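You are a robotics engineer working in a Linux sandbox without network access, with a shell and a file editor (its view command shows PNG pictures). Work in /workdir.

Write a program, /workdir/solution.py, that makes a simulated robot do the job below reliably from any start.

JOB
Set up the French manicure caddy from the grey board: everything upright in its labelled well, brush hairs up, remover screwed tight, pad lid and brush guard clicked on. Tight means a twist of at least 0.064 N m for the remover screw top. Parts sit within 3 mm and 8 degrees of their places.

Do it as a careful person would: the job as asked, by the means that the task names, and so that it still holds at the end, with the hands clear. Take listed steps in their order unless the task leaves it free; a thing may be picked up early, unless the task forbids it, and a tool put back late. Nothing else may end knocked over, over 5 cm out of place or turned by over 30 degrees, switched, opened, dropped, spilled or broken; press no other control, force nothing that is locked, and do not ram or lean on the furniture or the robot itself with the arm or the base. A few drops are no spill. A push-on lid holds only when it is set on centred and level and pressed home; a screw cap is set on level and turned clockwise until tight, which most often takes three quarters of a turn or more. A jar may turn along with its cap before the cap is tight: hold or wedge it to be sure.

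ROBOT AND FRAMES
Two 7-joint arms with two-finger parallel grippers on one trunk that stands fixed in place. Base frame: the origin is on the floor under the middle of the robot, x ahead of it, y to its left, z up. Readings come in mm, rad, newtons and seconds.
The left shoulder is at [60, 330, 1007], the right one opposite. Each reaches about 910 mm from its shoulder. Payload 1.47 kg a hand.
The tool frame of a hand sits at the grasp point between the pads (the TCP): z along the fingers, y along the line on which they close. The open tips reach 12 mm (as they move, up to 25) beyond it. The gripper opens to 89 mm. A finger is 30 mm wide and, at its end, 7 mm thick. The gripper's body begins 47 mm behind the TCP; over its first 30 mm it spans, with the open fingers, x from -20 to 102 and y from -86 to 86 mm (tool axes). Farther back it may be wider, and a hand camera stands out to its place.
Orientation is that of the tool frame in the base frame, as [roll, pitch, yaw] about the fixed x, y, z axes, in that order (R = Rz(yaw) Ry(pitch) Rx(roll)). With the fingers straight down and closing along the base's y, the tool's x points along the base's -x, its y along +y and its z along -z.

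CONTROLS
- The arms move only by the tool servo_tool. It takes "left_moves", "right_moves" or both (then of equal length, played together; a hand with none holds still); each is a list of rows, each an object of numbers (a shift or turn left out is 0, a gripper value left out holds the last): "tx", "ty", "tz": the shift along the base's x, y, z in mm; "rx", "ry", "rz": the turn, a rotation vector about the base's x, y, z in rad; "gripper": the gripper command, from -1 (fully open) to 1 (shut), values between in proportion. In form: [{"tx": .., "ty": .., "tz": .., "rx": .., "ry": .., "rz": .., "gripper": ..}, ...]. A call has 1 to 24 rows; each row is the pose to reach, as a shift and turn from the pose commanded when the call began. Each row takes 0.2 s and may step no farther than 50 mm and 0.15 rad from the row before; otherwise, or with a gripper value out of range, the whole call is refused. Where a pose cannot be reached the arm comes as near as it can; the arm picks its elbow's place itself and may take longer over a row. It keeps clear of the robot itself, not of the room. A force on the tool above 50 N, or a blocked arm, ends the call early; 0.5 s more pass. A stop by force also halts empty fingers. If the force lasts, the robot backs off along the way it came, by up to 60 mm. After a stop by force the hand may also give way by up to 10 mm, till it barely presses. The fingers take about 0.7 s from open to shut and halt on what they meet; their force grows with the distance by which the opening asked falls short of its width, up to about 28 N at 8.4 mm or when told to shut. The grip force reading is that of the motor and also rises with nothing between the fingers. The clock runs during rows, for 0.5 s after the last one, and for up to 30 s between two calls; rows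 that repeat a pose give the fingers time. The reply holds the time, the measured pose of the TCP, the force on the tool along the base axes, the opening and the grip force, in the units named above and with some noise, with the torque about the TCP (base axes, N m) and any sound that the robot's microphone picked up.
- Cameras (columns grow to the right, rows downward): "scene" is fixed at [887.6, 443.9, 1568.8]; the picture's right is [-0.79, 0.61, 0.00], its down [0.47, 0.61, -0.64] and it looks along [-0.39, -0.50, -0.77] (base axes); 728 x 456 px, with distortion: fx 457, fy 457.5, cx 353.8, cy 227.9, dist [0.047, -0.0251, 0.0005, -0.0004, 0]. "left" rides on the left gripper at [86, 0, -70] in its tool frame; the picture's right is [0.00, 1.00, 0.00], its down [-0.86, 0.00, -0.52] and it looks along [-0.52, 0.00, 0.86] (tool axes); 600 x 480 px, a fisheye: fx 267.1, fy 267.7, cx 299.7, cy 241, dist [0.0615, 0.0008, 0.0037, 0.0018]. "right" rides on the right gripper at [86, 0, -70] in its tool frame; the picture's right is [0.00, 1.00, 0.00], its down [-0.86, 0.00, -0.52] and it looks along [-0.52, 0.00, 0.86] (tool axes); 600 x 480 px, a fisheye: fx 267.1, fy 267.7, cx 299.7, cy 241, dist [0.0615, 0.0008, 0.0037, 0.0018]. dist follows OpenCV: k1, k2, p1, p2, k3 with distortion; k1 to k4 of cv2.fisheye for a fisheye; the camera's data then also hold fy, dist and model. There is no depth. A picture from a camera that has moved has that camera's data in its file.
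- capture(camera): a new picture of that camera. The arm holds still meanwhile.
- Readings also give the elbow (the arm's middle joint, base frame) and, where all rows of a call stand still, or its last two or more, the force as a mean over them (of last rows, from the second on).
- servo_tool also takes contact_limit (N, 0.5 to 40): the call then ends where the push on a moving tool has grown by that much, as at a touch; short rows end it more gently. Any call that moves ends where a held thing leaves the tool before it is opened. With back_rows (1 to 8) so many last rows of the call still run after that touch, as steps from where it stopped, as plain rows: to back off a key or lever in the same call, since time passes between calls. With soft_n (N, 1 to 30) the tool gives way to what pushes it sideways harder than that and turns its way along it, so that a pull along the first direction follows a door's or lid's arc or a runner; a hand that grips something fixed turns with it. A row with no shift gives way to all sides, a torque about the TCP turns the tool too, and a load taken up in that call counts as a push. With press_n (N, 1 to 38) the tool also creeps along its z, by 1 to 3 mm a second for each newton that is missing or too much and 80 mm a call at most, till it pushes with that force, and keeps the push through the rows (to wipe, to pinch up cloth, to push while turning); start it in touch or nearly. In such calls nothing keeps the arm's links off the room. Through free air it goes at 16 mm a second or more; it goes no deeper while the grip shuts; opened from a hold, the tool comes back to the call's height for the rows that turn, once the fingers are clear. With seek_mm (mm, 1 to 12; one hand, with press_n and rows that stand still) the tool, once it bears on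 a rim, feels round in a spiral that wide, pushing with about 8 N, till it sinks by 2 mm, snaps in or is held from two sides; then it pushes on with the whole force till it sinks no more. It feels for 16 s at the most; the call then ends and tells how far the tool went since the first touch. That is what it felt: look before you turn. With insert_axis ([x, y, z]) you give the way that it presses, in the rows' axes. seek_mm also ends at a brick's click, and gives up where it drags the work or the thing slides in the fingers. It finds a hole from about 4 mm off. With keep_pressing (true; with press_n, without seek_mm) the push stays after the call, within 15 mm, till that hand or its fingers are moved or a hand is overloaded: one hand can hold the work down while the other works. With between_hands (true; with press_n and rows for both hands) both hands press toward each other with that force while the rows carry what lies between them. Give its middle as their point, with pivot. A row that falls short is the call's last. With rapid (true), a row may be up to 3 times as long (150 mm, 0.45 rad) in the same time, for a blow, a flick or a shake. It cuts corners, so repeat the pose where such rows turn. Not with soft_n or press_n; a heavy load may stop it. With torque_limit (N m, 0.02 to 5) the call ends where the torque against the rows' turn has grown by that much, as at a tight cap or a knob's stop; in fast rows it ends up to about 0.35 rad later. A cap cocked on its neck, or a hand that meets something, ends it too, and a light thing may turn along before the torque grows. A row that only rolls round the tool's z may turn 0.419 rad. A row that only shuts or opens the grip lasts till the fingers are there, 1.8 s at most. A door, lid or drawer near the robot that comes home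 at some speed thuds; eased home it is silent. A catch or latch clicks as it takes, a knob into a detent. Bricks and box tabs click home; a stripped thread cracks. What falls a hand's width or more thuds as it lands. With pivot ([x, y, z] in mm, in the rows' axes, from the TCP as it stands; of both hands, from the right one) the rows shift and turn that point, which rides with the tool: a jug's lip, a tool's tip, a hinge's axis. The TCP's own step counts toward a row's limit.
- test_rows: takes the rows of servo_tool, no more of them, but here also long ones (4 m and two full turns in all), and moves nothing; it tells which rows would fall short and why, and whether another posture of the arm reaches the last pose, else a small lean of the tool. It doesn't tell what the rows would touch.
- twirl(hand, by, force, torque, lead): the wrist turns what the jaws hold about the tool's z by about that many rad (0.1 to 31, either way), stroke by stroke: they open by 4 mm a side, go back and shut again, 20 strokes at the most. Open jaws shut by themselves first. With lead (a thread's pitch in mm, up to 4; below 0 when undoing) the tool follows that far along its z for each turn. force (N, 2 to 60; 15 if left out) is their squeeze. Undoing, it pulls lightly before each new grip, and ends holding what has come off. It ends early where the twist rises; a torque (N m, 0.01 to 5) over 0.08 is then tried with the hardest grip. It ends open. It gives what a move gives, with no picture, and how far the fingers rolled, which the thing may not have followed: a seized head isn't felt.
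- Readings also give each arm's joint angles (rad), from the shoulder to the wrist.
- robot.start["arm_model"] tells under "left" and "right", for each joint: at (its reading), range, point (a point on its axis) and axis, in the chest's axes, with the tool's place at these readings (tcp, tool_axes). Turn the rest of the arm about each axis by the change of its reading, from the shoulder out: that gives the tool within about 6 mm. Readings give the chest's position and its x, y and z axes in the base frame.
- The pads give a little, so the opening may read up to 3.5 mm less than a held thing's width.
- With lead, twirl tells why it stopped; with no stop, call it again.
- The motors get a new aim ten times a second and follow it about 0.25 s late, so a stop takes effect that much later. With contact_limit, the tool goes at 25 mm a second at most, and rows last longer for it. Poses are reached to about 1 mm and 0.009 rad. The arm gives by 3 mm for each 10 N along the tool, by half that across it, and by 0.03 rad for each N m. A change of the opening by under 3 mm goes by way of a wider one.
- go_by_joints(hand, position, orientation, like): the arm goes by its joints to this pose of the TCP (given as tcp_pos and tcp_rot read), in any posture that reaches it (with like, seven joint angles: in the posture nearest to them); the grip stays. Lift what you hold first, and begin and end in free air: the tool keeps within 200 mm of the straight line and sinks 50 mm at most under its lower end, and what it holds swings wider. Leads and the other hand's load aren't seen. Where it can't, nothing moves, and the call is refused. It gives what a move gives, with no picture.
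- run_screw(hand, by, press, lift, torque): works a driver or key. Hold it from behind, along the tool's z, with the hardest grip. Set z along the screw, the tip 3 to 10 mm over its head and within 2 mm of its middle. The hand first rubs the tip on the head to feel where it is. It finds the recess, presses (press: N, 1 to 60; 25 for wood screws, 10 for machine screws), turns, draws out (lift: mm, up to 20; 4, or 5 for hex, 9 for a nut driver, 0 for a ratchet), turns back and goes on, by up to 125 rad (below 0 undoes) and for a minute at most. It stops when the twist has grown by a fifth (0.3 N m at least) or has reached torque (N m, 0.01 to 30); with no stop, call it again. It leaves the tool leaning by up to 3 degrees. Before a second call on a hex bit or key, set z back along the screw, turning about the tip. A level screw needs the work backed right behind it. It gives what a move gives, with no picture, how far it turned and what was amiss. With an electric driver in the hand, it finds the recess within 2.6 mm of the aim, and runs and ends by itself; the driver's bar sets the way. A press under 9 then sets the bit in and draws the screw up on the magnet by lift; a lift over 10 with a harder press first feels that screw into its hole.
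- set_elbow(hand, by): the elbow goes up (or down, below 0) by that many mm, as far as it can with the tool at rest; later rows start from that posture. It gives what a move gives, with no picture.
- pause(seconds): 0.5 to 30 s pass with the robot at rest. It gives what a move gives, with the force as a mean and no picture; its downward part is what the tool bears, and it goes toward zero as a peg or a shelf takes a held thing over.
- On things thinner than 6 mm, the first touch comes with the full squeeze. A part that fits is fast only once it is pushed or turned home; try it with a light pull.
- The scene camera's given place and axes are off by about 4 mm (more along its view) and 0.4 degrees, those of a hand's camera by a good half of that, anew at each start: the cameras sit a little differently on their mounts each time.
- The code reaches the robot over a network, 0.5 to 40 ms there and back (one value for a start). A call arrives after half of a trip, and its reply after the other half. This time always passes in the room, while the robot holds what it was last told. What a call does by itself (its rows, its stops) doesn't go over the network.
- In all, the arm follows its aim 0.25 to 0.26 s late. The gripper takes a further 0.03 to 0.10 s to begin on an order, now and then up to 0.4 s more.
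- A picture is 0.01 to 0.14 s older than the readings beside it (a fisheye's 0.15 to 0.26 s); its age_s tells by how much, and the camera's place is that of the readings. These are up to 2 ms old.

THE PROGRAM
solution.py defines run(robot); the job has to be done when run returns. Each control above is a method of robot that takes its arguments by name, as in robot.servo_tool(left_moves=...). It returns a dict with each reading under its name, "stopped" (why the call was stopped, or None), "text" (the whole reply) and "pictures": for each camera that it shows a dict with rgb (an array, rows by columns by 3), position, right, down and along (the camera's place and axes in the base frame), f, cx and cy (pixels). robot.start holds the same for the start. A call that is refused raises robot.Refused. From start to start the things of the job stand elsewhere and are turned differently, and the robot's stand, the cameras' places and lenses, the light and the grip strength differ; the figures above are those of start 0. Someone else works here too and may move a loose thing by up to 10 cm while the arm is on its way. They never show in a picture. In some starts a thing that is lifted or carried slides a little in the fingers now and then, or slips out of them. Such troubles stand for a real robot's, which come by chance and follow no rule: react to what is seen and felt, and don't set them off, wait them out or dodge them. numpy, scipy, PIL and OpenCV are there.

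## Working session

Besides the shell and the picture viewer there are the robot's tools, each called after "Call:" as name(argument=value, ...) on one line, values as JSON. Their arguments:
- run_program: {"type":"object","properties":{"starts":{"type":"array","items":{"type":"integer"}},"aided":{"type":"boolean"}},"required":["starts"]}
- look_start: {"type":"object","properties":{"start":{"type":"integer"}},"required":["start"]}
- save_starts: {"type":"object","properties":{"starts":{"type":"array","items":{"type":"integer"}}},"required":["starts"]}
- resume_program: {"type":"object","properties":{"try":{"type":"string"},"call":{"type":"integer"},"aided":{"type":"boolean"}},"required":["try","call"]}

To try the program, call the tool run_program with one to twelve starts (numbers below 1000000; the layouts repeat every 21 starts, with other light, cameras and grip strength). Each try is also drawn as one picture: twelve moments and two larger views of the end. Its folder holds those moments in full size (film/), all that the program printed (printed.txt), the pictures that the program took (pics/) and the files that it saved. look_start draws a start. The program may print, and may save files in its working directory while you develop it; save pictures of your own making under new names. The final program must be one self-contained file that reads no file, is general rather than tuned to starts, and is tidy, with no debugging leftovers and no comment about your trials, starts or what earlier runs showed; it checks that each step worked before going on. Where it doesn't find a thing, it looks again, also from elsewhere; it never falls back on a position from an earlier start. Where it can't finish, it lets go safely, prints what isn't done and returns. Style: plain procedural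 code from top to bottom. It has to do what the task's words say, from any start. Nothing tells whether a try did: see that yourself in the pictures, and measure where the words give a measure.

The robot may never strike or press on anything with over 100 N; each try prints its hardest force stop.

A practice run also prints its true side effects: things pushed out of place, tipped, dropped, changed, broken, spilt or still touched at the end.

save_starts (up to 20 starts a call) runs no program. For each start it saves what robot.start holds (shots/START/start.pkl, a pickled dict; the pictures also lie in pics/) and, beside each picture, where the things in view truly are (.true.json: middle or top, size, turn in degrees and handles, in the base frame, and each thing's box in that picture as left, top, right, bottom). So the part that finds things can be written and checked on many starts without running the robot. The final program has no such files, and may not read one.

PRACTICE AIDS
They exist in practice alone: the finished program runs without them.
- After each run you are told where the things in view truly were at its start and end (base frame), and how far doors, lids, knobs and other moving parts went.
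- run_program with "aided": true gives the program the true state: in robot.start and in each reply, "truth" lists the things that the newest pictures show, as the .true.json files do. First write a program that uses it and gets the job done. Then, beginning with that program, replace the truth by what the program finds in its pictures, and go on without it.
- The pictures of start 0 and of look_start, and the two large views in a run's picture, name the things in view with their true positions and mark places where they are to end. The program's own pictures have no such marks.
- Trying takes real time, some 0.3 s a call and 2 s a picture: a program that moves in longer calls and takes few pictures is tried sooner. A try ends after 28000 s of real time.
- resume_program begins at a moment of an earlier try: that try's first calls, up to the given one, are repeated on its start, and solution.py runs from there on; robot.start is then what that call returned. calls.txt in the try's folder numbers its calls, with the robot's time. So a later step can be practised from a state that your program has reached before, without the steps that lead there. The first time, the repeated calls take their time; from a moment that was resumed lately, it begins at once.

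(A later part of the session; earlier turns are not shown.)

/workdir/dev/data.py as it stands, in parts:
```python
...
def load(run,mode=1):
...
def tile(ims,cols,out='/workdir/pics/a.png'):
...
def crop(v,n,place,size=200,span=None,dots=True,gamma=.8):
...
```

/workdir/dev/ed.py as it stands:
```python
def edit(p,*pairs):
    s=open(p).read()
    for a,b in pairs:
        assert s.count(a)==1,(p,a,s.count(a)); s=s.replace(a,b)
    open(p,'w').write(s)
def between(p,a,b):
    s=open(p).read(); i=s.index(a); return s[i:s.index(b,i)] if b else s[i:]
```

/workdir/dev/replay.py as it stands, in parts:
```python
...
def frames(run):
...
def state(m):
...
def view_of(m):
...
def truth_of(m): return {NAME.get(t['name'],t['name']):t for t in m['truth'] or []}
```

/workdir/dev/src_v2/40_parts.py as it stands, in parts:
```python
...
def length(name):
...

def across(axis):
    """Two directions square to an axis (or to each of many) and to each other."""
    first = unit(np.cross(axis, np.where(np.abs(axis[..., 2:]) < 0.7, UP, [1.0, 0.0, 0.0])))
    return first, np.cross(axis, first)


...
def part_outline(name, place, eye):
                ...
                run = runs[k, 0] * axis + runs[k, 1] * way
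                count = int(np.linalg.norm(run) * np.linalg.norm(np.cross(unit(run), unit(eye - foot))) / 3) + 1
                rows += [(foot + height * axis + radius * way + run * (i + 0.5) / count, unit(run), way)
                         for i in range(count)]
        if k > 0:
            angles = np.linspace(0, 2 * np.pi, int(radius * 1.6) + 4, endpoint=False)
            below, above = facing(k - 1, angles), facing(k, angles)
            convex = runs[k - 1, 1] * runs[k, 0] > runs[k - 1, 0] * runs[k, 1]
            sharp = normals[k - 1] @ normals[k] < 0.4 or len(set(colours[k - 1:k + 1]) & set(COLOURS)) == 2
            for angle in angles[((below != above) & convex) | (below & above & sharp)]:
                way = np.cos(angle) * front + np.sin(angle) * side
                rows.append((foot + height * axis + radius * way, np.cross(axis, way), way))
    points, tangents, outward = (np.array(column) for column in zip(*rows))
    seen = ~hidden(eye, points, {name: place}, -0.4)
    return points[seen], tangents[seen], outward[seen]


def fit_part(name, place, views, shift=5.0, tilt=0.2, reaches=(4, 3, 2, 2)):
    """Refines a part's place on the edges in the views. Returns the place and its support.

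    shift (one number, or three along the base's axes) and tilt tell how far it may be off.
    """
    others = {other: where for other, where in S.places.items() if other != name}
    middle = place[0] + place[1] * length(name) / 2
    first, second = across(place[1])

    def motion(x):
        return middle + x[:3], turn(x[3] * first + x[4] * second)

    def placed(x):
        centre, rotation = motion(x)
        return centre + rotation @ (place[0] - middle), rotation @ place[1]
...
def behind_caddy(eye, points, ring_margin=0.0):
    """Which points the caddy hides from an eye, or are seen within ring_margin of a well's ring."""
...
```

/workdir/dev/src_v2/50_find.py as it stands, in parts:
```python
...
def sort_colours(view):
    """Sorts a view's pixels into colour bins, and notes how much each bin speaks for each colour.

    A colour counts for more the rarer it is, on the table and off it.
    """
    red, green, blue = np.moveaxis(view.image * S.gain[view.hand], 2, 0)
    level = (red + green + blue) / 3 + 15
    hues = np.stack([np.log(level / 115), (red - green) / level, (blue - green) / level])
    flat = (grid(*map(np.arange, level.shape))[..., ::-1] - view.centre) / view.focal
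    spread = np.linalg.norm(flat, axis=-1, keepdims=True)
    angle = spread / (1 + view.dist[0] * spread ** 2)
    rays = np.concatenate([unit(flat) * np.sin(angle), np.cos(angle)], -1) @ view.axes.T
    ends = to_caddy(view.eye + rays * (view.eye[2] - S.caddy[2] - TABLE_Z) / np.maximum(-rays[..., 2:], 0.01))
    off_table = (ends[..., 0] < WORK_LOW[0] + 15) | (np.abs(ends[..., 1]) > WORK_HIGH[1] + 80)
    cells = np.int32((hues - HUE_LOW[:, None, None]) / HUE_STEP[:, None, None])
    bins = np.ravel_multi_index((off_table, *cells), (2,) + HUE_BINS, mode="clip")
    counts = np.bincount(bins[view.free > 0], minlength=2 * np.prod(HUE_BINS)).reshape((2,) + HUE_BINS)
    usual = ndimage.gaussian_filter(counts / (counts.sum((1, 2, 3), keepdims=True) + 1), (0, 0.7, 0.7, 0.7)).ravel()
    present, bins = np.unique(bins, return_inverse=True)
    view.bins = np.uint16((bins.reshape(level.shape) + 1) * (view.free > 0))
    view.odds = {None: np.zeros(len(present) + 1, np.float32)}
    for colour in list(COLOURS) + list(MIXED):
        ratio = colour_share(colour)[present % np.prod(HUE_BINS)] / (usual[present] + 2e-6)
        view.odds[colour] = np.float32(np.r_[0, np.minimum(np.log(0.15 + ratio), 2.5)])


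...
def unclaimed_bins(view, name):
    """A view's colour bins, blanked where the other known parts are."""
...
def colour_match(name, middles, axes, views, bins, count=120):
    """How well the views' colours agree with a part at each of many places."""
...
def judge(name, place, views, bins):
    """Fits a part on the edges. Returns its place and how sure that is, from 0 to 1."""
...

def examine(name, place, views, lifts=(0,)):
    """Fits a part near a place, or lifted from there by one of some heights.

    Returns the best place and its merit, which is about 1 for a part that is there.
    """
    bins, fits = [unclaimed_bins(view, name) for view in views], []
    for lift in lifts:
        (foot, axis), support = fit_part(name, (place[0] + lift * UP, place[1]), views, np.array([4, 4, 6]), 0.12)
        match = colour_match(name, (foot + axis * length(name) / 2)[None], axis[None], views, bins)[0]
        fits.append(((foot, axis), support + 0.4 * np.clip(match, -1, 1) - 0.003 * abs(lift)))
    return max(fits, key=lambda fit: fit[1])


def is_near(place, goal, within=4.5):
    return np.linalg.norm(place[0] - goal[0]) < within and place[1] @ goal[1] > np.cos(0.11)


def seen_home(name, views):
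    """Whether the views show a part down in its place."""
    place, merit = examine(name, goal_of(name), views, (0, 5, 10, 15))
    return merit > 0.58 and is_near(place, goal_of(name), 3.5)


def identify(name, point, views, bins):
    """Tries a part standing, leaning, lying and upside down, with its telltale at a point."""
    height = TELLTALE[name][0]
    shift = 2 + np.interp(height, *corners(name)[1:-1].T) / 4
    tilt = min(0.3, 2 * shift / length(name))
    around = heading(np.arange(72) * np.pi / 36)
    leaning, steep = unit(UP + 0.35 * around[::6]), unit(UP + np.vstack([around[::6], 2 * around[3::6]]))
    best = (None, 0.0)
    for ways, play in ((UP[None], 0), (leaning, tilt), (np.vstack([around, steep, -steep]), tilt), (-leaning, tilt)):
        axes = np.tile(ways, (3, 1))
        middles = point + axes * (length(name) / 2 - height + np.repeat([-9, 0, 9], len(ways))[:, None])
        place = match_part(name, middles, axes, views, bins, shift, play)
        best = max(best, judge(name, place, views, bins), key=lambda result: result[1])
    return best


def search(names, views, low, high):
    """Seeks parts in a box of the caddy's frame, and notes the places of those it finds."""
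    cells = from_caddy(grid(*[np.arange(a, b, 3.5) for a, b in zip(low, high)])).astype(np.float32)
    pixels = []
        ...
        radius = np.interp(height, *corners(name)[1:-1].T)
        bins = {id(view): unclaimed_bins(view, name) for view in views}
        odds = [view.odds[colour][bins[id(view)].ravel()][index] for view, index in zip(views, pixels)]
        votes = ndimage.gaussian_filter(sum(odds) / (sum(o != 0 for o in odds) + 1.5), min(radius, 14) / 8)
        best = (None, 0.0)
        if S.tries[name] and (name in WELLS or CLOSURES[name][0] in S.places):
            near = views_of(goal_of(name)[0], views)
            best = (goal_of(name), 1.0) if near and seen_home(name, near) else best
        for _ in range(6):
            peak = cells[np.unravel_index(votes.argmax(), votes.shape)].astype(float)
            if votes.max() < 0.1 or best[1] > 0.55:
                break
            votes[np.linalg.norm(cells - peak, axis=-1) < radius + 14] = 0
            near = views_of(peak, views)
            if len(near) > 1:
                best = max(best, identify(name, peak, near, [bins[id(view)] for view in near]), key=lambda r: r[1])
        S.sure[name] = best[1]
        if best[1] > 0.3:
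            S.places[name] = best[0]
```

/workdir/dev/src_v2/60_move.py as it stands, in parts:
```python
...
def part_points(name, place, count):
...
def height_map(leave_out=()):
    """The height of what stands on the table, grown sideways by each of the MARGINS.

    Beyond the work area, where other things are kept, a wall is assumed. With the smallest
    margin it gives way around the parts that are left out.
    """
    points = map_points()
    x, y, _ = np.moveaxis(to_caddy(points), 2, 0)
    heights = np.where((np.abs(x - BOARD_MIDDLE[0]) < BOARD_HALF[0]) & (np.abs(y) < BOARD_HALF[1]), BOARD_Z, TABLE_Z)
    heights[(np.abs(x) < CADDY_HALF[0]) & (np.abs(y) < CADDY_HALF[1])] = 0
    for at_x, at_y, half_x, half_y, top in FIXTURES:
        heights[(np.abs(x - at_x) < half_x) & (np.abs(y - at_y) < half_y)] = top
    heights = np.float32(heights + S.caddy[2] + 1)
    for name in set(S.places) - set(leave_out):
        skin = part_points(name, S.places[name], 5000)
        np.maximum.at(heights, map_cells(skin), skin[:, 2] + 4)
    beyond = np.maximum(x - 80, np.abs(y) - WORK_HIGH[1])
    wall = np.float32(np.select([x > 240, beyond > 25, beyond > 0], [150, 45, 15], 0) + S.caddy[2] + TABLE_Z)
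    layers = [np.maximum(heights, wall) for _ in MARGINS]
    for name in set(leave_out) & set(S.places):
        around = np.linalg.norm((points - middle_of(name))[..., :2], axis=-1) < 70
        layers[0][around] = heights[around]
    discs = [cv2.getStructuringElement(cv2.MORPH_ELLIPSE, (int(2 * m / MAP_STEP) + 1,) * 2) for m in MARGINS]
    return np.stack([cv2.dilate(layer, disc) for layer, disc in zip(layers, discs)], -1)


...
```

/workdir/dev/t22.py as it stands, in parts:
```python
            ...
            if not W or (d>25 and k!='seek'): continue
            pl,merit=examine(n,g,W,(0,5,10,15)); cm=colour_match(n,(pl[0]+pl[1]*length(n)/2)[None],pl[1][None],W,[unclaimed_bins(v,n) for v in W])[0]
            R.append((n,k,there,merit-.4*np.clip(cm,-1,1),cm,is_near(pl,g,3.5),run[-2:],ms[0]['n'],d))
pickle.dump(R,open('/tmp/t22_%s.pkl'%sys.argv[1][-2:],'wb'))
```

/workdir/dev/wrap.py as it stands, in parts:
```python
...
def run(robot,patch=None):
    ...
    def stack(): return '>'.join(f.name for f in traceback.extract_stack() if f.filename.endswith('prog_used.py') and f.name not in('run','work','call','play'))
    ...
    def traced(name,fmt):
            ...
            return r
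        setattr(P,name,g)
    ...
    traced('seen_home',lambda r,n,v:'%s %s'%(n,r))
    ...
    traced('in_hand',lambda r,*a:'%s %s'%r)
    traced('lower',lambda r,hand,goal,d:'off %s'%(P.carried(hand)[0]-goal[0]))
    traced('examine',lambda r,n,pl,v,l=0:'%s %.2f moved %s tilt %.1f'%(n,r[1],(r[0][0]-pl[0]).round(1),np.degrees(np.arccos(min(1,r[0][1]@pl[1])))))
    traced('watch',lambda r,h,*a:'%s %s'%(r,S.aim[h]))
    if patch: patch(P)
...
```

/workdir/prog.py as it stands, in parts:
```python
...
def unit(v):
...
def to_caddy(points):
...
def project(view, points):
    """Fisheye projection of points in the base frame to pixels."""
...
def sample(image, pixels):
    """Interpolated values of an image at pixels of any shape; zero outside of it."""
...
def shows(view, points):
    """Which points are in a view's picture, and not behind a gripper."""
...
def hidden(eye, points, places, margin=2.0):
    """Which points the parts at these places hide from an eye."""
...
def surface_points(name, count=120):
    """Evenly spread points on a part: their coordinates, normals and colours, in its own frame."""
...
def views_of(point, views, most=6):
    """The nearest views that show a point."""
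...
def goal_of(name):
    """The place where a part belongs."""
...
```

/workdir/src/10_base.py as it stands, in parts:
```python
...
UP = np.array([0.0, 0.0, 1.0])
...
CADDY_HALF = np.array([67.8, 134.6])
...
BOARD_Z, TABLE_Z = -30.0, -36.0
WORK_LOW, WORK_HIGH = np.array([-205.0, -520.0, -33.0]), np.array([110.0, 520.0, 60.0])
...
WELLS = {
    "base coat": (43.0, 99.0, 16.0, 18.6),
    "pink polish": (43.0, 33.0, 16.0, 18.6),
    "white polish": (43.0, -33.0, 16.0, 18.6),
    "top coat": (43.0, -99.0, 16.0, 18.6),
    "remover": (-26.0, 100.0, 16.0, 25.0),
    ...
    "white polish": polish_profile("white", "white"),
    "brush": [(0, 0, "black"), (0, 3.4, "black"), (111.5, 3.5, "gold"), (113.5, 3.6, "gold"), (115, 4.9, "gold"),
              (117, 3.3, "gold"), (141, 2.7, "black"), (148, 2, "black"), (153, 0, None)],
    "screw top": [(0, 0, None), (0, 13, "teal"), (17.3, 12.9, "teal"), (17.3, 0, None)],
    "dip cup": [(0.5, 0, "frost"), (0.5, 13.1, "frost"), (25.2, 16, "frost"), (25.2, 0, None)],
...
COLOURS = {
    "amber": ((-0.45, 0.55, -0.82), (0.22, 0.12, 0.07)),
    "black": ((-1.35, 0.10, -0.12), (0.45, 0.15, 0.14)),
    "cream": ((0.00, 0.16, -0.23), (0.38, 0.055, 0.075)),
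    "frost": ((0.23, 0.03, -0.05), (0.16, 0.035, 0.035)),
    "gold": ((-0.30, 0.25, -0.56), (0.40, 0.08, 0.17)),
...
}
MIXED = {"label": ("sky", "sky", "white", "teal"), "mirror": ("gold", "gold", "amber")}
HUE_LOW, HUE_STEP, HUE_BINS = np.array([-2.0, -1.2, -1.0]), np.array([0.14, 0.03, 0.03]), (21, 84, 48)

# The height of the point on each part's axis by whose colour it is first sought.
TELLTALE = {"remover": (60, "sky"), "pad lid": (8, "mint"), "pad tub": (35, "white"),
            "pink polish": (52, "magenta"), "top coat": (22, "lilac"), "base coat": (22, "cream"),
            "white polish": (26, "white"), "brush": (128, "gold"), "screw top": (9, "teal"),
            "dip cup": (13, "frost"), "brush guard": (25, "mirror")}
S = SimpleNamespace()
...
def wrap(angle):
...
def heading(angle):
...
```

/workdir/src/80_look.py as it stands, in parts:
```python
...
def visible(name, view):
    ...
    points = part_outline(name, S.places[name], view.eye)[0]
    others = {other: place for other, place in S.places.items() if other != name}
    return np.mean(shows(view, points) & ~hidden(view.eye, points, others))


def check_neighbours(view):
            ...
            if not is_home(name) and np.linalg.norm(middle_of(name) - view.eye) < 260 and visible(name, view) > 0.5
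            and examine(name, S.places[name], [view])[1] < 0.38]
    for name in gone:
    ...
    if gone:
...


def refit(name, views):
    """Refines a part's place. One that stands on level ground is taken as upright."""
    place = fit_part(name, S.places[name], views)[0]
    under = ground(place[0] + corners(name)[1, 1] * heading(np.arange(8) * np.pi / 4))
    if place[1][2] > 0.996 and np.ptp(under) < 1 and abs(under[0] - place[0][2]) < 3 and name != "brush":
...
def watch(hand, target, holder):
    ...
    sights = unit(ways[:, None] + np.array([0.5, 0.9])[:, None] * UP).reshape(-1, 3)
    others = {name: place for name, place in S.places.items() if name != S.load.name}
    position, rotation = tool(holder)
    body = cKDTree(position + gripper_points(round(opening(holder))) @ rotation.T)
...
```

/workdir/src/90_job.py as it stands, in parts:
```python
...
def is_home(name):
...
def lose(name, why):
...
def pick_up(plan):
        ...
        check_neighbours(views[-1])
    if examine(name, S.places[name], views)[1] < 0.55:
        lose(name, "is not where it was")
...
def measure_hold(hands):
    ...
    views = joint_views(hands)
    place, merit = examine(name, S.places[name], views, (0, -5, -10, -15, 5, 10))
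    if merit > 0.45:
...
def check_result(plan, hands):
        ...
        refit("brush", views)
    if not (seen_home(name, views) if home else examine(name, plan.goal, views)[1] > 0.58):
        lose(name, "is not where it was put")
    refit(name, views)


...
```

```bash
cd /workdir && cat > /tmp/c.py <<'E'
import sys; sys.path.insert(0,'/workdir/dev')
from replay import *
def hues(view,pts):
    r,g,b=(sample(view.image,project(view,pts))*S.gain[view.hand]).T; l=(r+g+b)/3+15
    return np.stack([np.log(l/115),(r-g)/l,(b-g)/l],1)
for run,a,b in(('017_start65',1015,1105),('017_start66',2215,2310)):
    side=[];top=[]
    for m in frames('runs/'+run):
        T=truth_of(m)
        if not(a<=m['n']<=b) or 'brush guard' not in T or 'side_views' not in m['where']: continue
        state(m); v=view_of(m); c=np.array(T['brush guard']['centre']); pl=(c-23*UP,UP)
        if np.linalg.norm(v.eye-c)>330: continue
        p,n,col=surface_points('brush guard',400); w=pl[0]+p
        f=(n*unit(v.eye-w)).sum(1); ok=(f>.5)&shows(v,w)&~hidden(v.eye,w,S.places)
        h=hues(v,w); side+=list(h[ok&(abs(n[:,2])<.5)]); top+=list(h[ok&(n[:,2]>.5)])
    print(run,to_caddy(c).round(),'side',np.median(side,0),np.percentile(side,[16,84],axis=0).T.tolist() and np.std(side,0),'top',np.median(top,0),np.std(top,0))
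E
OMP_NUM_THREADS=1 python3 /tmp/c.py
```

```text
017_start65 [-11.  44.  23.] side [-0.15  0.46 -0.54] [0.13 0.05 0.07] top [ 0.19  0.21 -0.35] [0.24 0.05 0.12]
017_start66 [-50.   9.  22.] side [-0.18  0.42 -0.51] [0.12 0.05 0.07] top [ 0.18  0.19 -0.31] [0.19 0.05 0.1 ]
```

```bash
cd /workdir && cp -r src dev/src_v3 && cat > /tmp/e.py <<'E'
import sys; sys.path.insert(0,'/workdir/dev')
from ed import *
edit('src/10_base.py',
('"mirror": ("gold", "gold", "amber")','"mirror": ("gold", "gold", "amber", "ochre")'),
('''# The height of the point on each''','''# Parts with one open end: a radius on their end faces, and how uneven in shade the open one is within it.
HOLLOW = {"screw top": (11.0, 0.1), "brush guard": (4.2, 0.16)}

# The height of the point on each'''))
edit('src/20_view.py')
p='src/50_find.py'
edit(p,
(between(p,'def examine(','def is_near('),'''def examine(name, guesses, views):
    """Fits a part near each of some places.

    Returns the best place and its merit, which is about 1 for a part that is there.
    """
    bins, fits = [unclaimed_bins(view, name) for view in views], []
    for guess in guesses:
        (foot, axis), support = fit_part(name, guess, views, np.array([4, 4, 6]), 0.12)
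        match = colour_match(name, (foot + axis * length(name) / 2)[None], axis[None], views, bins)[0]
        merit = support + 0.4 * np.clip(match, -1, 0.5) - 0.003 * np.linalg.norm(guess[0] - guesses[0][0])
        fits.append(((foot, axis), merit))
    return max(fits, key=lambda fit: fit[1])


def lifted(place, heights):
    return [(place[0] + height * UP, place[1]) for height in heights]


def leanings(name):
    """The ways in which a part may stand in its place: the brush has play in its well."""
    foot, axis = goal_of(name)
    ways = heading(np.arange(8) * np.pi / 4) if name == "brush" else []
    return [(foot, axis)] + [(foot - 0.6 * way, unit(axis + 0.05 * way)) for way in ways]


def reverse(name, place):
    return place[0] + length(name) * place[1], -place[1]


def looks_reversed(name, place, views):
    """Whether the views show a hollow part's open end where a place has its closed one."""
    if name not in HOLLOW:
        return False
    (foot, axis), (radius, unevenness) = place, HOLLOW[name]
    steps = np.arange(40) + 0.5
    disc = radius * np.sqrt(steps / 40)[:, None] * heading(2.4 * steps)[:, :2] @ np.array(across(axis))
    evidence = 0.0
    for view in views:
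        facing = unit(view.eye - foot) @ axis
        face = foot + disc + (facing > 0) * length(name) * axis
        covered = ~shows(view, face) | hidden(view.eye, face, others_than(name)) | behind_caddy(view.eye, face)
        if abs(facing) > 0.35 and not covered.any():
            shades = np.log(sample(view.image, project(view, face)).sum(1) + 30)
            evidence += facing * min(shades.std() / unevenness - 1, 1)
    return evidence > 0.5 * axis[2]


'''),
(between(p,'def seen_home(','def identify('),'''def seen_home(name, views):
    """Whether the views show a part down in its place."""
    place, merit = examine(name, leanings(name) + lifted(goal_of(name), (5, 10, 15)), views)
    return merit > 0.58 and is_near(place, goal_of(name), 3.5)


'''),
('''        best = max(best, judge(name, place, views, bins), key=lambda result: result[1])
    return best
''','''        best = max(best, judge(name, place, views, bins), key=lambda result: result[1])
    if best[0] is not None and (S.tries[name] or best[0][1][2] < 0.9):
        reversed_fit = judge(name, reverse(name, best[0]), views, bins)
        if looks_reversed(name, best[0], views) if name in HOLLOW else reversed_fit[1] > best[1]:
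            return reversed_fit
    return best
'''),
('''        for _ in range(6):
''','''        for _ in range(8):
'''),
('''            votes[np.linalg.norm(cells - peak, axis=-1) < radius + 14] = 0
''','''            distance = np.linalg.norm(cells - peak, axis=-1)
            votes *= np.select([distance < radius + 14, distance < 120], [0, 0.7], 1)
'''),
('''        if best[1] > 0.3:
''','''        if best[1] > 0.5 or (best[1] > 0.3 and to_caddy(best[0][0])[0] < CADDY_HALF[0]):
'''))
edit('src/40_parts.py',
('''    others = {other: where for other, where in S.places.items() if other != name}
''','''    others = others_than(name)
'''),
('''def across(axis):''','''def others_than(name):
    return {other: place for other, place in S.places.items() if other != name}


def across(axis):'''))
edit('src/80_look.py',
('''    others = {other: place for other, place in S.places.items() if other != name}
    return np.mean(shows(view, points) & ~hidden(view.eye, points, others))''','''    return np.mean(shows(view, points) & ~hidden(view.eye, points, others_than(name)))'''),
('''examine(name, S.places[name], [view])''','''examine(name, [S.places[name]], [view])'''),
('''    others = {name: place for name, place in S.places.items() if name != S.load.name}
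''','''    others = others_than(S.load.name)
'''),
('''    place = fit_part(name, S.places[name], views)[0]
''','''    if name == "brush" and is_home(name):
        S.places[name] = examine(name, [S.places[name]] + leanings(name), views)[0]
    place = fit_part(name, S.places[name], views)[0]
'''))
edit('src/90_job.py',
('examine(name, S.places[name], views)[1] < 0.55','examine(name, [S.places[name]], views)[1] < 0.55'),
('examine(name, S.places[name], views, (0, -5, -10, -15, 5, 10))','examine(name, lifted(S.places[name], (0, -5, -10, -15, 5, 10)), views)'),
('''    if not (seen_home(name, views) if home else examine(name, plan.goal, views)[1] > 0.58):
        lose(name, "is not where it was put")
    refit(name, views)
''','''    if not (seen_home(name, views) if home else examine(name, [plan.goal], views)[1] > 0.58):
        lose(name, "is not where it was put")
    refit(name, views)
    if not home and looks_reversed(name, S.places[name], views):
        lose(name, "is the wrong way round")
'''))
edit('dev/wrap.py',("""traced('examine',lambda r,n,pl,v,l=0:'%s %.2f moved %s tilt %.1f'%(n,r[1],(r[0][0]-pl[0]).round(1),np.degrees(np.arccos(min(1,r[0][1]@pl[1])))))""",
"""traced('examine',lambda r,n,pl,v:'%s %.2f moved %s tilt %.1f'%(n,r[1],(r[0][0]-pl[0][0]).round(1),np.degrees(np.arccos(min(1,r[0][1]@pl[0][1])))))
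    traced('looks_reversed',lambda r,n,*a:'%s %s'%(n,r))"""))
E
python3 /tmp/e.py && export OMP_NUM_THREADS=1 && (python3 dev/t23.py 017_start66 "dip cup" 850 934 w; python3 dev/t23.py 017_start65 "brush guard" 1015 1054;  python3 dev/t23.py 017_start66 "brush guard" 2215 2258; python3 dev/t23.py 017_start68 "screw top" 1090 1111;  python3 dev/t23.py 017_start68 "screw top" 915 955; python3 dev/t23.py 017_start73 "pad tub" 468 487; python3 dev/t23.py 017_start68 "brush guard" 130 151;  python3 dev/t23.py 017_start63 "brush guard" 980 1000;  python3 dev/t23.py 017_start63 "brush" 1020 1060)
```

```text
26 views; true [354. -60. 773.] 0 [-193.18  -10.    -23.08]
  peak [128. 157. -23.] 0.30 cm 1.07 d 368.7 [-0.01 -0.04  1.  ]
  peak [127. 128. -33.] 0.25 cm 1.14 d 363.5 [0.41 0.84 0.35]
  peak [128. 318. -33.] 0.25 cm 1.02 d 441.1 [-0.07  0.92  0.39]
  peak [-187.  -12.  -33.] 0.61 cm 0.53 d 0.4 [-0.01 -0.    1.  ]
{'dip cup': np.float64(0.613230750444271)}
odds at truth [0.0, 0.0, 0.3, -0.3, -0.0, 0.0, -0.6, -0.1, -0.2, 0.0, 0.0, 0.0, 0.2, 0.0, 0.2, -0.1, 1.6, 0.0, 0.0, 0.0, 0.0, 0.0, -0.0, 0.0, 1.5, -0.3]
  peak [-193.  -10.  -23.] 0.58 cm 0.50 d 0.4 [-0. -0.  1.]
10 views; true [536.  94. 819.] 0 [-11.06  44.27  22.69]
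  peak [-13.  44.  44.] 0.08 cm -0.35 d 0.5 [0.01 0.   1.  ]
  peak [ 93. 505.  30.] 0.03 cm -0.20 d 486.6 [-0.54 -0.22  0.81]
  peak [ 106. -156.  -33.] 0.03 cm -0.51 d 226.5 [-0.18 -0.26  0.95]
  peak [58. 99. -2.] 0.01 cm -0.02 d 91.5 [-0.83 -0.26  0.5 ]
  peak [107. 520. -12.] 0.16 cm 0.29 d 500.7 [-0.11  0.99 -0.02]
  peak [47. 50. 58.] 0.03 cm 0.00 d 59.8 [-0.03 -0.03  1.  ]
  peak [ 96. 481.  23.] 0.05 cm -0.03 d 456.8 [-0.36 -0.17  0.92]
{'brush guard': np.float64(0.1595843547819791)}
odds at truth [0.0, 0.0, 0.0, 0.0, -1.7, -1.8, -1.8, 0.0, 0.0, -1.8]
  peak [-11.  44.  23.] 0.08 cm -0.38 d 0.6 [0.01 0.   1.  ]
10 views; true [497. -41. 819.] 0 [-50.07   9.44  22.36]
  peak [-51.   8.  41.] 0.08 cm -0.05 d 0.8 [0.   0.01 1.  ]
  peak [ 107. -156.  -33.] 0.04 cm -0.64 d 225.4 [-0.34 -0.32  0.88]
  peak [  78. -520.  -29.] 0.03 cm -0.42 d 549.3 [-0.28  0.34  0.9 ]
  peak [47. 51. 58.] 0.02 cm -0.01 d 97.3 [0.06 0.19 0.98]
  peak [-191.  124.  -33.] 0.03 cm -1.00 d 178.6 [0.14 0.52 0.84]
{'brush guard': np.float64(0.07724778827663548)}
odds at truth [-1.7, -1.7, 0.0, 0.0, 0.7, -1.8, 0.0, 0.0, -1.7, -1.2]
  peak [-50.   9.  22.] 0.08 cm -0.04 d 0.9 [0.   0.01 1.  ]
6 views; true [577. -19. 775.] 180 [-120.08  -69.12  -21.1 ]
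  peak [-121.  -65.  -33.] 0.72 cm 1.04 d 0.9 [-0.02  0.04 -1.  ]
{'screw top': np.float64(0.7249851973864827)}
odds at truth [2.5, 2.5, 2.5, 2.5, 2.4, 1.3]
  peak [-120.  -69.  -21.] 0.72 cm 1.04 d 0.9 [-0.02  0.04 -1.  ]
12 views; true [605. 119. 779.] 90 [-91.66  69.11 -17.4 ]
  peak [-93.  68. -19.] 0.72 cm 1.91 d 0.8 [-1.   -0.07 -0.01]
{'screw top': np.float64(0.7228120741266356)}
odds at truth [2.5, 2.5, 2.5, 2.5, 2.5, 2.5, 2.5, 2.5, 0.0, 0.0, 2.5, 2.5]
  peak [-92.  69. -17.] 0.71 cm 1.91 d 0.8 [-1.   -0.07 -0.01]
6 views; true [393. -13. 794.] 90 [-103.87 -113.42   -1.86]
  peak [-103. -128.    5.] 0.39 cm 1.39 d 1.8 [ 0.05  0.05 -1.  ]
  peak [-114.  -93.  -33.] 0.37 cm 1.33 d 1.8 [ 0.05 -0.01 -1.  ]
  peak [  96. -520.  -19.] 0.03 cm -0.08 d 437.5 [-0.99  0.1   0.08]
  peak [-86. -90.  -2.] 0.78 cm 1.68 d 0.9 [-1.  0. -0.]
{'pad tub': np.float64(0.7844149270483397)}
odds at truth [2.1, 2.4, 2.5, 2.5, 2.5, 1.1]
  peak [-104. -113.   -2.] 0.79 cm 1.68 d 0.9 [-1.  0. -0.]
6 views; true [614. 159. 772.] 89 [-83.04 109.05 -24.23]
  peak [-83. 117. -22.] 0.67 cm 1.49 d 1.1 [ 0.27 -0.96 -0.  ]
{'brush guard': np.float64(0.6702364858257363)}
odds at truth [-0.9, 2.5, 2.5, 2.5, 2.5, -1.0]
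  peak [-83. 109. -24.] 0.67 cm 1.48 d 1.0 [ 0.26 -0.96  0.  ]
6 views; true [554.   4. 772.] 90 [-93.4  104.06 -23.65]
  peak [-107.  103.  -29.] 0.54 cm 1.58 d 2.5 [1.   0.01 0.03]
  peak [-86. 107. -26.] 0.55 cm 1.58 d 2.6 [1.   0.   0.02]
  peak [ 106. -153.  -33.] 0.02 cm -0.44 d 333.2 [ 0.02  0.01 -1.  ]
  peak [-100.  110.  -12.] 0.55 cm 1.56 d 2.0 [1.   0.01 0.02]
{'brush guard': np.float64(0.551127141405766)}
odds at truth [0.1, -0.3, 0.1, 2.5, 2.2, -0.3]
  peak [-93. 104. -24.] 0.54 cm 1.59 d 2.6 [1.   0.   0.02]
12 views; true [ 618. -126.  849.] 3 [-29.18 -25.83  53.35]
  peak [-68. 106. -19.] 0.03 cm -0.02 d 152.2 [-1.   -0.07 -0.01]
  peak [51. 26. 30.] 0.03 cm -0.13 d 89.7 [0.   0.01 1.  ]
  peak [ 89. 254.  48.] 0.03 cm -0.20 d 298.8 [-0.48  0.3   0.82]
  peak [  47. -103.   55.] 0.02 cm -0.37 d 80.0 [ 0.9  -0.16  0.41]
  peak [57. 51. 55.] 0.02 cm -0.24 d 103.1 [-0.24 -0.19 -0.95]
  peak [-160.  320.  -33.] 0.02 cm -1.00 d 363.9 [ 0.01 -0.    1.  ]
  peak [-156. -321.  -33.] 0.02 cm -0.80 d 310.4 [-0.07 -0.26 -0.96]
  peak [107. 505.  48.] 0.03 cm -0.64 d 552.2 [-0.01  0.01  1.  ]
{'brush': np.float64(0.03449542018236066)}
odds at truth [0.0, 0.0, 0.0, -1.9, -1.6, 0.0, 0.0, 0.0, 0.0, 0.0, -1.9, -1.0]
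  peak [-29. -26.  53.] 0.05 cm -0.31 d 7.3 [-0.03  0.02 -1.  ]
```

```bash
cd /workdir && python3 - <<'E'
import sys; sys.path.insert(0,'/workdir/dev')
from ed import *
edit('src/10_base.py',('"amber", "ochre")','"amber", "copper")'),('''    "cream":''','''    "copper": ((-0.16, 0.44, -0.53), (0.20, 0.06, 0.08)),
    "cream":'''))
E
export OMP_NUM_THREADS=1; python3 dev/t23.py 017_start65 "brush guard" 1015 1054;  python3 dev/t23.py 017_start66 "brush guard" 2215 2258
cat > /tmp/c.py <<'E'
import sys; sys.path.insert(0,'/workdir/dev')
from replay import *
M=[m for m in frames('runs/017_start63') if 1000<m['n']<1110]
for where,a,b in(('inspect',1000,1022),('seek',1020,1060)):
    ms=[m for m in M if where in m['where'] and a<=m['n']<=b]; state(ms[0]); V=[view_of(m) for m in ms]; V=views_of(goal_of('brush')[0],V)
    print([m['n'] for m in ms],len(V))
    for g in leanings('brush'):
        pl,merit=examine('brush',[g],V); cm=colour_match('brush',(pl[0]+pl[1]*76.5)[None],pl[1][None],V,[unclaimed_bins(v,'brush') for v in V])[0]
        print('%.2f cm %.2f'%(merit,cm),to_caddy(pl[0]),pl[1],to_caddy(pl[0]+pl[1]*76.5))
    pl=examine('brush',leanings('brush'),V)[0]
    if where=='inspect': ims=[crop(v,'brush',pl,400) for v in V]
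tile(ims,4)
E
python3 /tmp/c.py
```

```text
10 views; true [536.  94. 819.] 0 [-11.06  44.27  22.69]
  peak [-13.  44.  40.] 0.08 cm -0.01 d 0.5 [0. 0. 1.]
  peak [ 106. -156.  -33.] 0.03 cm -0.22 d 230.1 [0.53 0.85 0.  ]
  peak [107. 520. -12.] 0.31 cm 0.39 d 487.9 [-0.11  0.98  0.14]
  peak [ 93. 505.  30.] 0.23 cm 0.22 d 479.5 [-0.36  0.09  0.93]
  peak [44. 51. 58.] 0.00 cm 0.00 d 55.1 [ 0.22 -0.03  0.97]
  peak [ 96. 481.  23.] 0.22 cm 0.30 d 464.5 [ 0.33 -0.16 -0.93]
  peak [-191. -142.  -33.] 0.02 cm -0.61 d 249.6 [0.45 0.7  0.56]
{'brush guard': np.float64(0.31307944570515067)}
odds at truth [0.0, 0.0, 0.0, 0.0, -0.8, -1.4, -1.4, 0.0, 0.0, -1.2]
  peak [-11.  44.  23.] 0.08 cm -0.03 d 0.5 [0.01 0.   1.  ]
10 views; true [497. -41. 819.] 0 [-50.07   9.44  22.36]
  peak [-51.   8.  41.] 0.31 cm 0.16 d 0.9 [0.   0.01 1.  ]
  peak [ 107. -156.  -33.] 0.04 cm -0.19 d 224.2 [ 0.35 -0.02 -0.94]
  peak [  78. -520.  -33.] 0.05 cm -0.34 d 538.0 [-0.02  1.    0.02]
  peak [106. 512.  -1.] 0.15 cm 0.37 d 518.7 [-0.14  0.95  0.27]
  peak [44. 51. 58.] 0.02 cm -0.00 d 99.1 [-0.01 -0.    1.  ]
  peak [-191.  124.  -33.] 0.03 cm -0.64 d 181.8 [-0.03  1.   -0.03]
{'brush guard': np.float64(0.3096495524041919)}
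odds at truth [-1.1, -1.3, 0.0, 0.0, 0.8, -1.2, 0.0, 0.0, -1.4, -0.5]
  peak [-50.   9.  22.] 0.31 cm 0.16 d 0.8 [0.   0.01 1.  ]
[1004, 1007, 1012, 1015] 4
0.39 cm 0.03 [-23.83 -24.14 -23.2 ] [-0.   -0.01  1.  ] [-23.98 -25.03  53.29]
0.75 cm 0.12 [-25.31 -25.18 -23.24] [0.03 0.01 1.  ] [-23.03 -24.46  53.23]
0.77 cm 0.17 [-25.87 -24.2  -23.28] [0.03 0.   1.  ] [-23.27 -24.    53.18]
0.36 cm -0.08 [-24.43 -28.07 -23.41] [-0.01  0.08  1.  ] [-25.18 -22.15  52.86]
0.16 cm -0.39 [-21.88 -25.65 -23.95] [-0.06  0.03  1.  ] [-26.73 -23.25  52.36]
-0.04 cm -0.70 [-22.96 -26.99 -23.69] [-0.07  0.03  1.  ] [-28.48 -25.06  52.59]
0.08 cm -0.56 [-22.71 -23.94 -23.48] [-0.06 -0.05  1.  ] [-27.22 -27.41  52.81]
0.27 cm -0.24 [-24.72 -21.45 -24.78] [ 0.   -0.07  1.  ] [-24.62 -27.    51.52]
0.49 cm 0.04 [-25.04 -23.56 -24.05] [ 0.02 -0.02  1.  ] [-23.42 -25.01  52.42]
[1022, 1025, 1028, 1031, 1034, 1039, 1042, 1045, 1048, 1051, 1054, 1058] 6
0.46 cm -0.06 [-24.28 -24.7  -23.51] [ 0.01 -0.01  1.  ] [-23.84 -25.42  52.99]
0.58 cm -0.10 [-25.82 -26.17 -23.07] [0.03 0.01 1.  ] [-23.19 -25.17  53.37]
0.50 cm -0.07 [-26.62 -26.98 -24.04] [0.04 0.03 1.  ] [-23.29 -24.5   52.34]
0.30 cm -0.22 [-23.12 -27.45 -23.64] [-0.02  0.06  1.  ] [-24.79 -22.92  52.71]
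0.17 cm -0.32 [-21.84 -27.08 -23.7 ] [-0.06  0.05  1.  ] [-26.48 -23.29  52.56]
0.19 cm -0.28 [-22.37 -24.62 -23.83] [-0.08 -0.01  1.  ] [-28.28 -25.22  52.43]
0.23 cm -0.25 [-22.03 -23.41 -23.59] [-0.06 -0.04  1.  ] [-26.41 -26.62  52.72]
0.24 cm -0.23 [-23.37 -22.49 -24.89] [-0.02 -0.06  1.  ] [-25.08 -27.43  51.43]
0.47 cm -0.09 [-25.9  -23.34 -24.11] [ 0.03 -0.03  1.  ] [-23.56 -25.7   52.32]
```

View /workdir/pics/a.png

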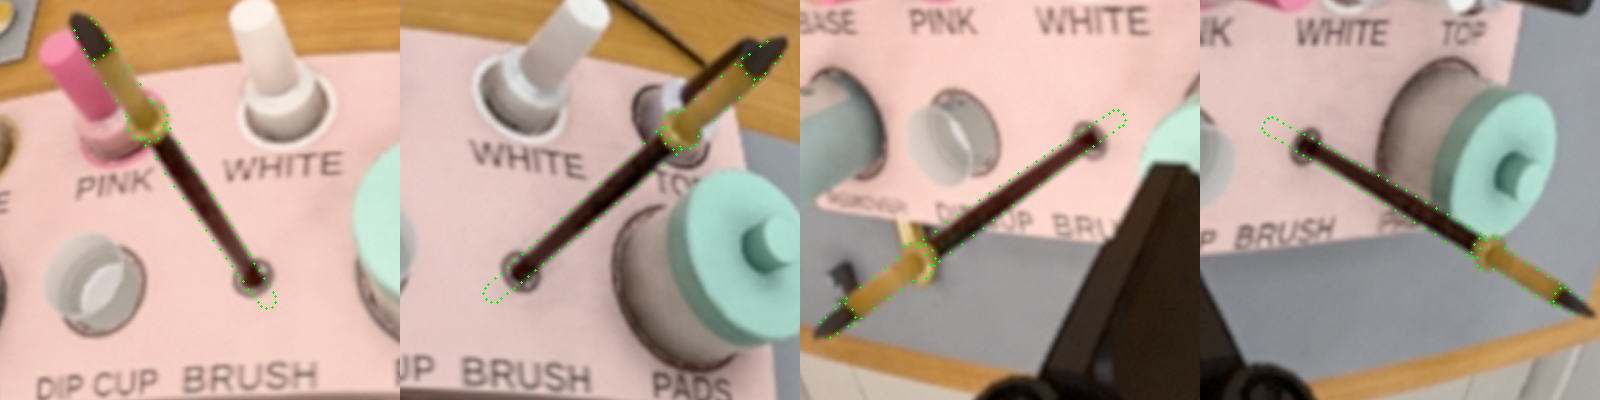

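```bash
cd /workdir && cat > /tmp/c.py <<'E'
import sys; sys.path.insert(0,'/workdir/dev')
from replay import *
def hues(view,pts):
    r,g,b=(sample(view.image,project(view,pts))*S.gain[view.hand]).T; l=(r+g+b)/3+15
    return np.stack([np.log(l/115),(r-g)/l,(b-g)/l],1)
for m in frames('runs/017_start63'):
    if 1000<m['n']<1060 and 'brush' in truth_of(m): state(m); print(m['n'],to_caddy(np.array(truth_of(m)['brush']['centre'])),end=' ')
print()
for run in sorted(glob.glob('runs/016*')):
    H=[];F=[]
    for m in frames(run):
        state(m)
        if not m['gain'] or 'brush' not in S.places or not is_near(S.places['brush'],goal_of('brush')) or (S.load and S.load.name=='brush') or not('check_result' in m['where'] or 'inspect' in m['where']): continue
        v=view_of(m); pl=S.places['brush']; front=unit((v.eye-pl[0])*[1,1,0])
        for L,hs in((H,np.arange(35,108,3.)),(F,np.arange(120,140,2.))):
            w=pl[0]+hs[:,None]*pl[1]+3*front; ok=shows(v,w)&~hidden(v.eye,w,others_than('brush'))
            if np.linalg.norm(v.eye-w[0])<300 and ok.any(): L+=list(hues(v,w[ok]))
    print(run[-2:],len(H),np.median(H,0),np.std(H,0),len(F),np.median(F,0),np.std(F,0))
E
OMP_NUM_THREADS=1 python3 /tmp/c.py; cat /tmp/s.py
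```

```text
1004 [-23.18 -24.82  53.35] 1007 [-23.18 -24.82  53.35] 1012 [-23.18 -24.82  53.35] 1015 [-23.18 -24.82  53.35] 1019 [-23.18 -24.82  53.35] 1022 [-23.18 -24.82  53.35] 1025 [-23.18 -24.82  53.35] 1028 [-23.18 -24.82  53.35] 1031 [-23.18 -24.82  53.35] 1034 [-23.18 -24.82  53.35] 1039 [-23.18 -24.82  53.35] 1042 [-23.18 -24.82  53.35] 1045 [-23.18 -24.82  53.35] 1048 [-23.18 -24.82  53.35] 1051 [-23.18 -24.82  53.35] 1054 [-23.18 -24.82  53.35] 1058 [-29.18 -25.83  53.35] 
60 246 [-1.19  0.44 -0.15] [0.44 0.13 0.05] 40 [-0.21  0.4  -0.55] [0.15 0.06 0.14]
61 191 [-1.22  0.44 -0.22] [0.43 0.12 0.08] 10 [-0.11  0.35 -0.32] [0.09 0.03 0.08]
62 247 [-1.27  0.5  -0.18] [0.41 0.14 0.06] 31 [-0.25  0.35 -0.59] [0.18 0.05 0.14]
64 222 [-1.35  0.41 -0.26] [0.49 0.17 0.08] 30 [-0.3   0.4  -0.64] [0.14 0.06 0.16]
69 247 [-1.33  0.48 -0.2 ] [0.32 0.13 0.06] 40 [-0.4   0.44 -0.68] [0.19 0.06 0.07]
70 244 [-1.22  0.41 -0.15] [0.45 0.14 0.05] 31 [-0.22  0.36 -0.51] [0.14 0.07 0.14]
71 247 [-1.33  0.48 -0.22] [0.44 0.16 0.07] 40 [-0.28  0.43 -0.65] [0.15 0.06 0.15]
72 247 [-1.27  0.44 -0.2 ] [0.44 0.14 0.07] 30 [-0.31  0.35 -0.58] [0.18 0.08 0.17]
import pickle,glob,numpy as np
np.set_printoptions(precision=2,suppress=True)
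R=sum((pickle.load(open(f,'rb')) for f in glob.glob('/tmp/t22_*.pkl')),[])
for n in sorted({r[0] for r in R}):
    for k in('check','inspect','seek'):
        a=np.array([r[3:5] for r in R if r[0]==n and r[1]==k and r[2]])
        if len(a): print('%-13s %-8s n%2d'%(n,k,len(a)),'sup',np.percentile(a[:,0],[0,10,50]),'col',np.percentile(a[:,1],[0,10,50]),'notnear',[r[6:8] for r in R if r[0]==n and r[1]==k and r[2] and not r[5]])
print('false, near:')
for r in R:
    if not r[2] and r[5] and r[3]+.4*min(r[4],1)>.4: print(r[0],r[1],'%.2f %.2f'%r[3:5],r[6:8],'%.0f'%r[8])
```

```bash
cd /workdir && cat > /tmp/e.py <<'E'
import sys; sys.path.insert(0,'/workdir/dev')
from ed import *
p='src/10_base.py'
edit(p,
(between(p,'    "brush": [(0, 0, "black")','    "screw top": [('),'''    "brush": [(0, 0, "lacquer"), (0, 3.4, "lacquer"), (111.5, 3.5, "mirror"), (113.5, 3.6, "mirror"),
              (115, 4.9, "mirror"), (117, 3.3, "mirror"), (141, 2.7, "black"), (148, 2, "black"), (153, 0, None)],
'''),
('''    "mint":''','''    "maroon": ((-1.27, 0.45, -0.20), (0.45, 0.15, 0.08)),
    "mint":'''),
('''"mirror": ("gold", "gold", "amber", "copper")}''','''"mirror": ("gold", "gold", "amber", "copper"),
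         "lacquer": ("black", "black", "maroon")}'''),
('"brush": (128, "gold")','"brush": (128, "mirror")'))
edit('src/40_parts.py',('''len(set(colours[k - 1:k + 1]) & set(COLOURS)) == 2''','''len(set(colours[k - 1:k + 1]) - {None, "label"}) == 2'''))
p='src/50_find.py'
edit(p,
('''A colour counts for more the rarer it is, on the table and off it.''','''A colour counts for more the rarer it is in its setting: the table, the floor or the caddy.'''),
(between(p,'    ends = to_caddy(view.eye','    usual = '),'''    low, high = (to_caddy(view.eye + rays * (view.eye[2] - S.caddy[2] - z) / np.maximum(-rays[..., 2:], 0.01))
                 for z in (TABLE_Z, 0))
    off_table = (low[..., 0] < WORK_LOW[0] + 15) | (np.abs(low[..., 1]) > WORK_HIGH[1] + 80)
    setting = np.where((np.abs(high[..., :2]) < CADDY_HALF).all(-1), 2, off_table)
    cells = np.int32((hues - HUE_LOW[:, None, None]) / HUE_STEP[:, None, None])
    bins = np.ravel_multi_index((setting, *cells), (3,) + HUE_BINS, mode="clip")
    counts = np.bincount(bins[view.free > 0], minlength=3 * np.prod(HUE_BINS)).reshape((3,) + HUE_BINS)
'''),
('keepdims=True) + 1), (0, 0.7','keepdims=True) + 2000), (0, 0.7'))
edit('src/60_move.py',('''    for name in set(S.places) - set(leave_out):
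        skin = part_points(name, S.places[name], 5000)
''','''    places = {name: goal_of(name) for name in WELLS if S.tries[name]} | S.places
    for name in set(places) - set(leave_out):
        skin = part_points(name, places[name], 5000)
'''),
('''    Beyond the work area, where other things are kept, a wall is assumed. With the smallest
    margin it gives way around the parts that are left out.''','''    A part that got lost is assumed in its well. Beyond the work area, where other things are kept,
    a wall is assumed; with the smallest margin it gives way around the parts that are left out.'''))
edit('dev/t22.py',("examine(n,g,W,(0,5,10,15))","examine(n,leanings(n)+lifted(g,(5,10,15)),W)"),("np.clip(cm,-1,1)","np.clip(cm,-1,.5)"))
E
python3 /tmp/e.py; python3 --version; export OMP_NUM_THREADS=1; python3 dev/t23.py 017_start65 "brush guard" 1015 1054 | cut -c1-90;  python3 dev/t23.py 017_start66 "brush guard" 2215 2258;  python3 dev/t23.py 017_start63 "brush" 1020 1054
(python3 dev/t19.py runs/016_start6* runs/015_start5[2-5] > /tmp/a.txt &  python3 dev/t19.py runs/016_start7* runs/015_start5[6-9] runs/017_start63 > /tmp/b.txt; wait); cat /tmp/a.txt /tmp/b.txt
```

```text
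Python 3.13.15
10 views; true [536.  94. 819.] 0 [-11.06  44.27  22.69]
  peak [-13.  44.   2.] 0.62 cm 0.62 d 0.7 [ 0.01 -0.01  1.  ]
{'brush guard': np.float64(0.6155865544855593)}
odds at truth [0.0, 0.0, 0.0, 0.0, 1.5, 1.0, 0.6, 0.0, 0.0, 2.0]
  peak [-11.  44.  23.] 0.66 cm 0.69 d 0.6 [0.01 0.   1.  ]
10 views; true [497. -41. 819.] 0 [-50.07   9.44  22.36]
  peak [-51.   8.   2.] 0.74 cm 0.91 d 0.9 [0.   0.01 1.  ]
{'brush guard': np.float64(0.7403860611868238)}
odds at truth [1.3, 1.3, 0.0, 0.0, 1.4, 1.3, 0.0, 0.0, 1.2, 1.8]
  peak [-50.   9.  22.] 0.74 cm 0.91 d 0.9 [0.   0.01 1.  ]
11 views; true [ 624. -125.  849.] 2 [-23.18 -24.82  53.35]
{'brush': 1.0}
odds at truth [0.0, 0.0, 0.0, -1.8, -1.9, 0.0, 0.0, 0.0, 0.0, -1.8, -1.8]
  peak [-23. -25.  53.] 0.18 cm 0.06 d 0.3 [0.03 0.01 1.  ]
60 10 14s remover 0.75; pad lid 0.78; pad tub 0.77; pink po 0.77; top coa 0.70; base co 0.77; white p 0.78; brush 0.73; screw t 0.82; dip cup 0.88; brush g 0.77
61 12 16s remover 0.72; pad lid 0.80; pad tub 0.76; pink po 0.74; top coa 0.68; base co 0.72; white p 0.77; brush 0.67; screw t 0.77; dip cup 0.86; brush g 0.80
62 12 13s remover 0.80; pad lid 0.81; pad tub 0.79; pink po 0.76; top coa 0.67; base co 0.74; white p 0.71; brush 0.68; screw t 0.83; dip cup 0.89; brush g 0.73
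64 10 12s remover 0.78; pad lid 0.82; pad tub 0.75; pink po 0.78; top coa 0.66; base co 0.75; white p 0.78; brush 0.62; screw t 0.86; dip cup 0.90; brush g 0.68
69 12 15s remover 0.79; pad lid 0.85; pad tub 0.78; pink po 0.69; top coa 0.71; base co 0.77; white p 0.81; brush 0.69; screw t 0.77; dip cup 0.88; brush g 0.74
52 10 15s remover 0.74; pad lid 0.82; pad tub 0.70; pink po 0.79; top coa 0.71; base co 0.75; white p 0.80; brush MISSING 0.04; screw t 0.85; dip cup 0.77; brush g 0.83
53 12 14s remover 0.74; pad lid 0.73; pad tub 0.74; pink po 0.74; top coa 0.66; base co 0.74; white p 0.74; brush 0.67; screw t 0.84; dip cup 0.80; brush g 0.81
54 12 17s remover 0.79; pad lid 0.81; pad tub 0.78; pink po 0.78; top coa 0.70; base co 0.76; white p 0.79; brush 0.69; screw t 0.74; dip cup 0.86; brush g 0.78
55 10 15s remover 0.74; pad lid 0.80; pad tub 0.64; pink po 0.71; top coa 0.72; base co 0.75; white p 0.75; brush 0.73; screw t 0.86; dip cup 0.84; brush g 0.75
70 12 12s remover 0.76; pad lid 0.84; pad tub 0.80; pink po 0.67; top coa 0.65; base co 0.70; white p 0.74; brush 0.70; screw t 0.80; dip cup 0.74; brush g 0.71
71 11 15s remover 0.75; pad lid 0.80; pad tub 0.75; pink po 0.73; top coa 0.65; base co 0.72; white p 0.78; brush 0.68; screw t 0.84; dip cup 0.85; brush g 0.76
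72 10 12s remover 0.74; pad lid 0.82; pad tub 0.78; pink po 0.78; top coa 0.70; base co 0.77; white p 0.75; brush 0.68; screw t 0.74; dip cup 0.82; brush g 0.79
56 12 14s remover 0.79; pad lid 0.80; pad tub 0.77; pink po 0.77; top coa 0.61; base co 0.77; white p 0.80; brush 0.66; screw t 0.89; dip cup 0.89; brush g 0.77
57 12 13s remover 0.79; pad lid 0.80; pad tub 0.72; pink po 0.78; top coa 0.73; base co 0.80; white p 0.85; brush 0.69; screw t 0.78; dip cup 0.87; brush g 0.77
58 9 12s remover 0.76; pad lid 0.83; pad tub 0.73; pink po 0.73; top coa 0.70; base co 0.75; white p 0.75; brush 0.70; screw t 0.80; dip cup 0.69; brush g 0.80
59 13 13s remover 0.80; pad lid 0.80; pad tub 0.61; pink po 0.69; top coa 0.67; base co 0.69; white p 0.79; brush 0.67; screw t 0.78; dip cup 0.76; brush g 0.73
63 12 17s remover 0.70; pad lid 0.82; pad tub 0.79; pink po 0.75; top coa 0.64; base co 0.75; white p 0.79; brush MISSING 0.12; screw t 0.76; dip cup 0.84; brush g 0.73
```

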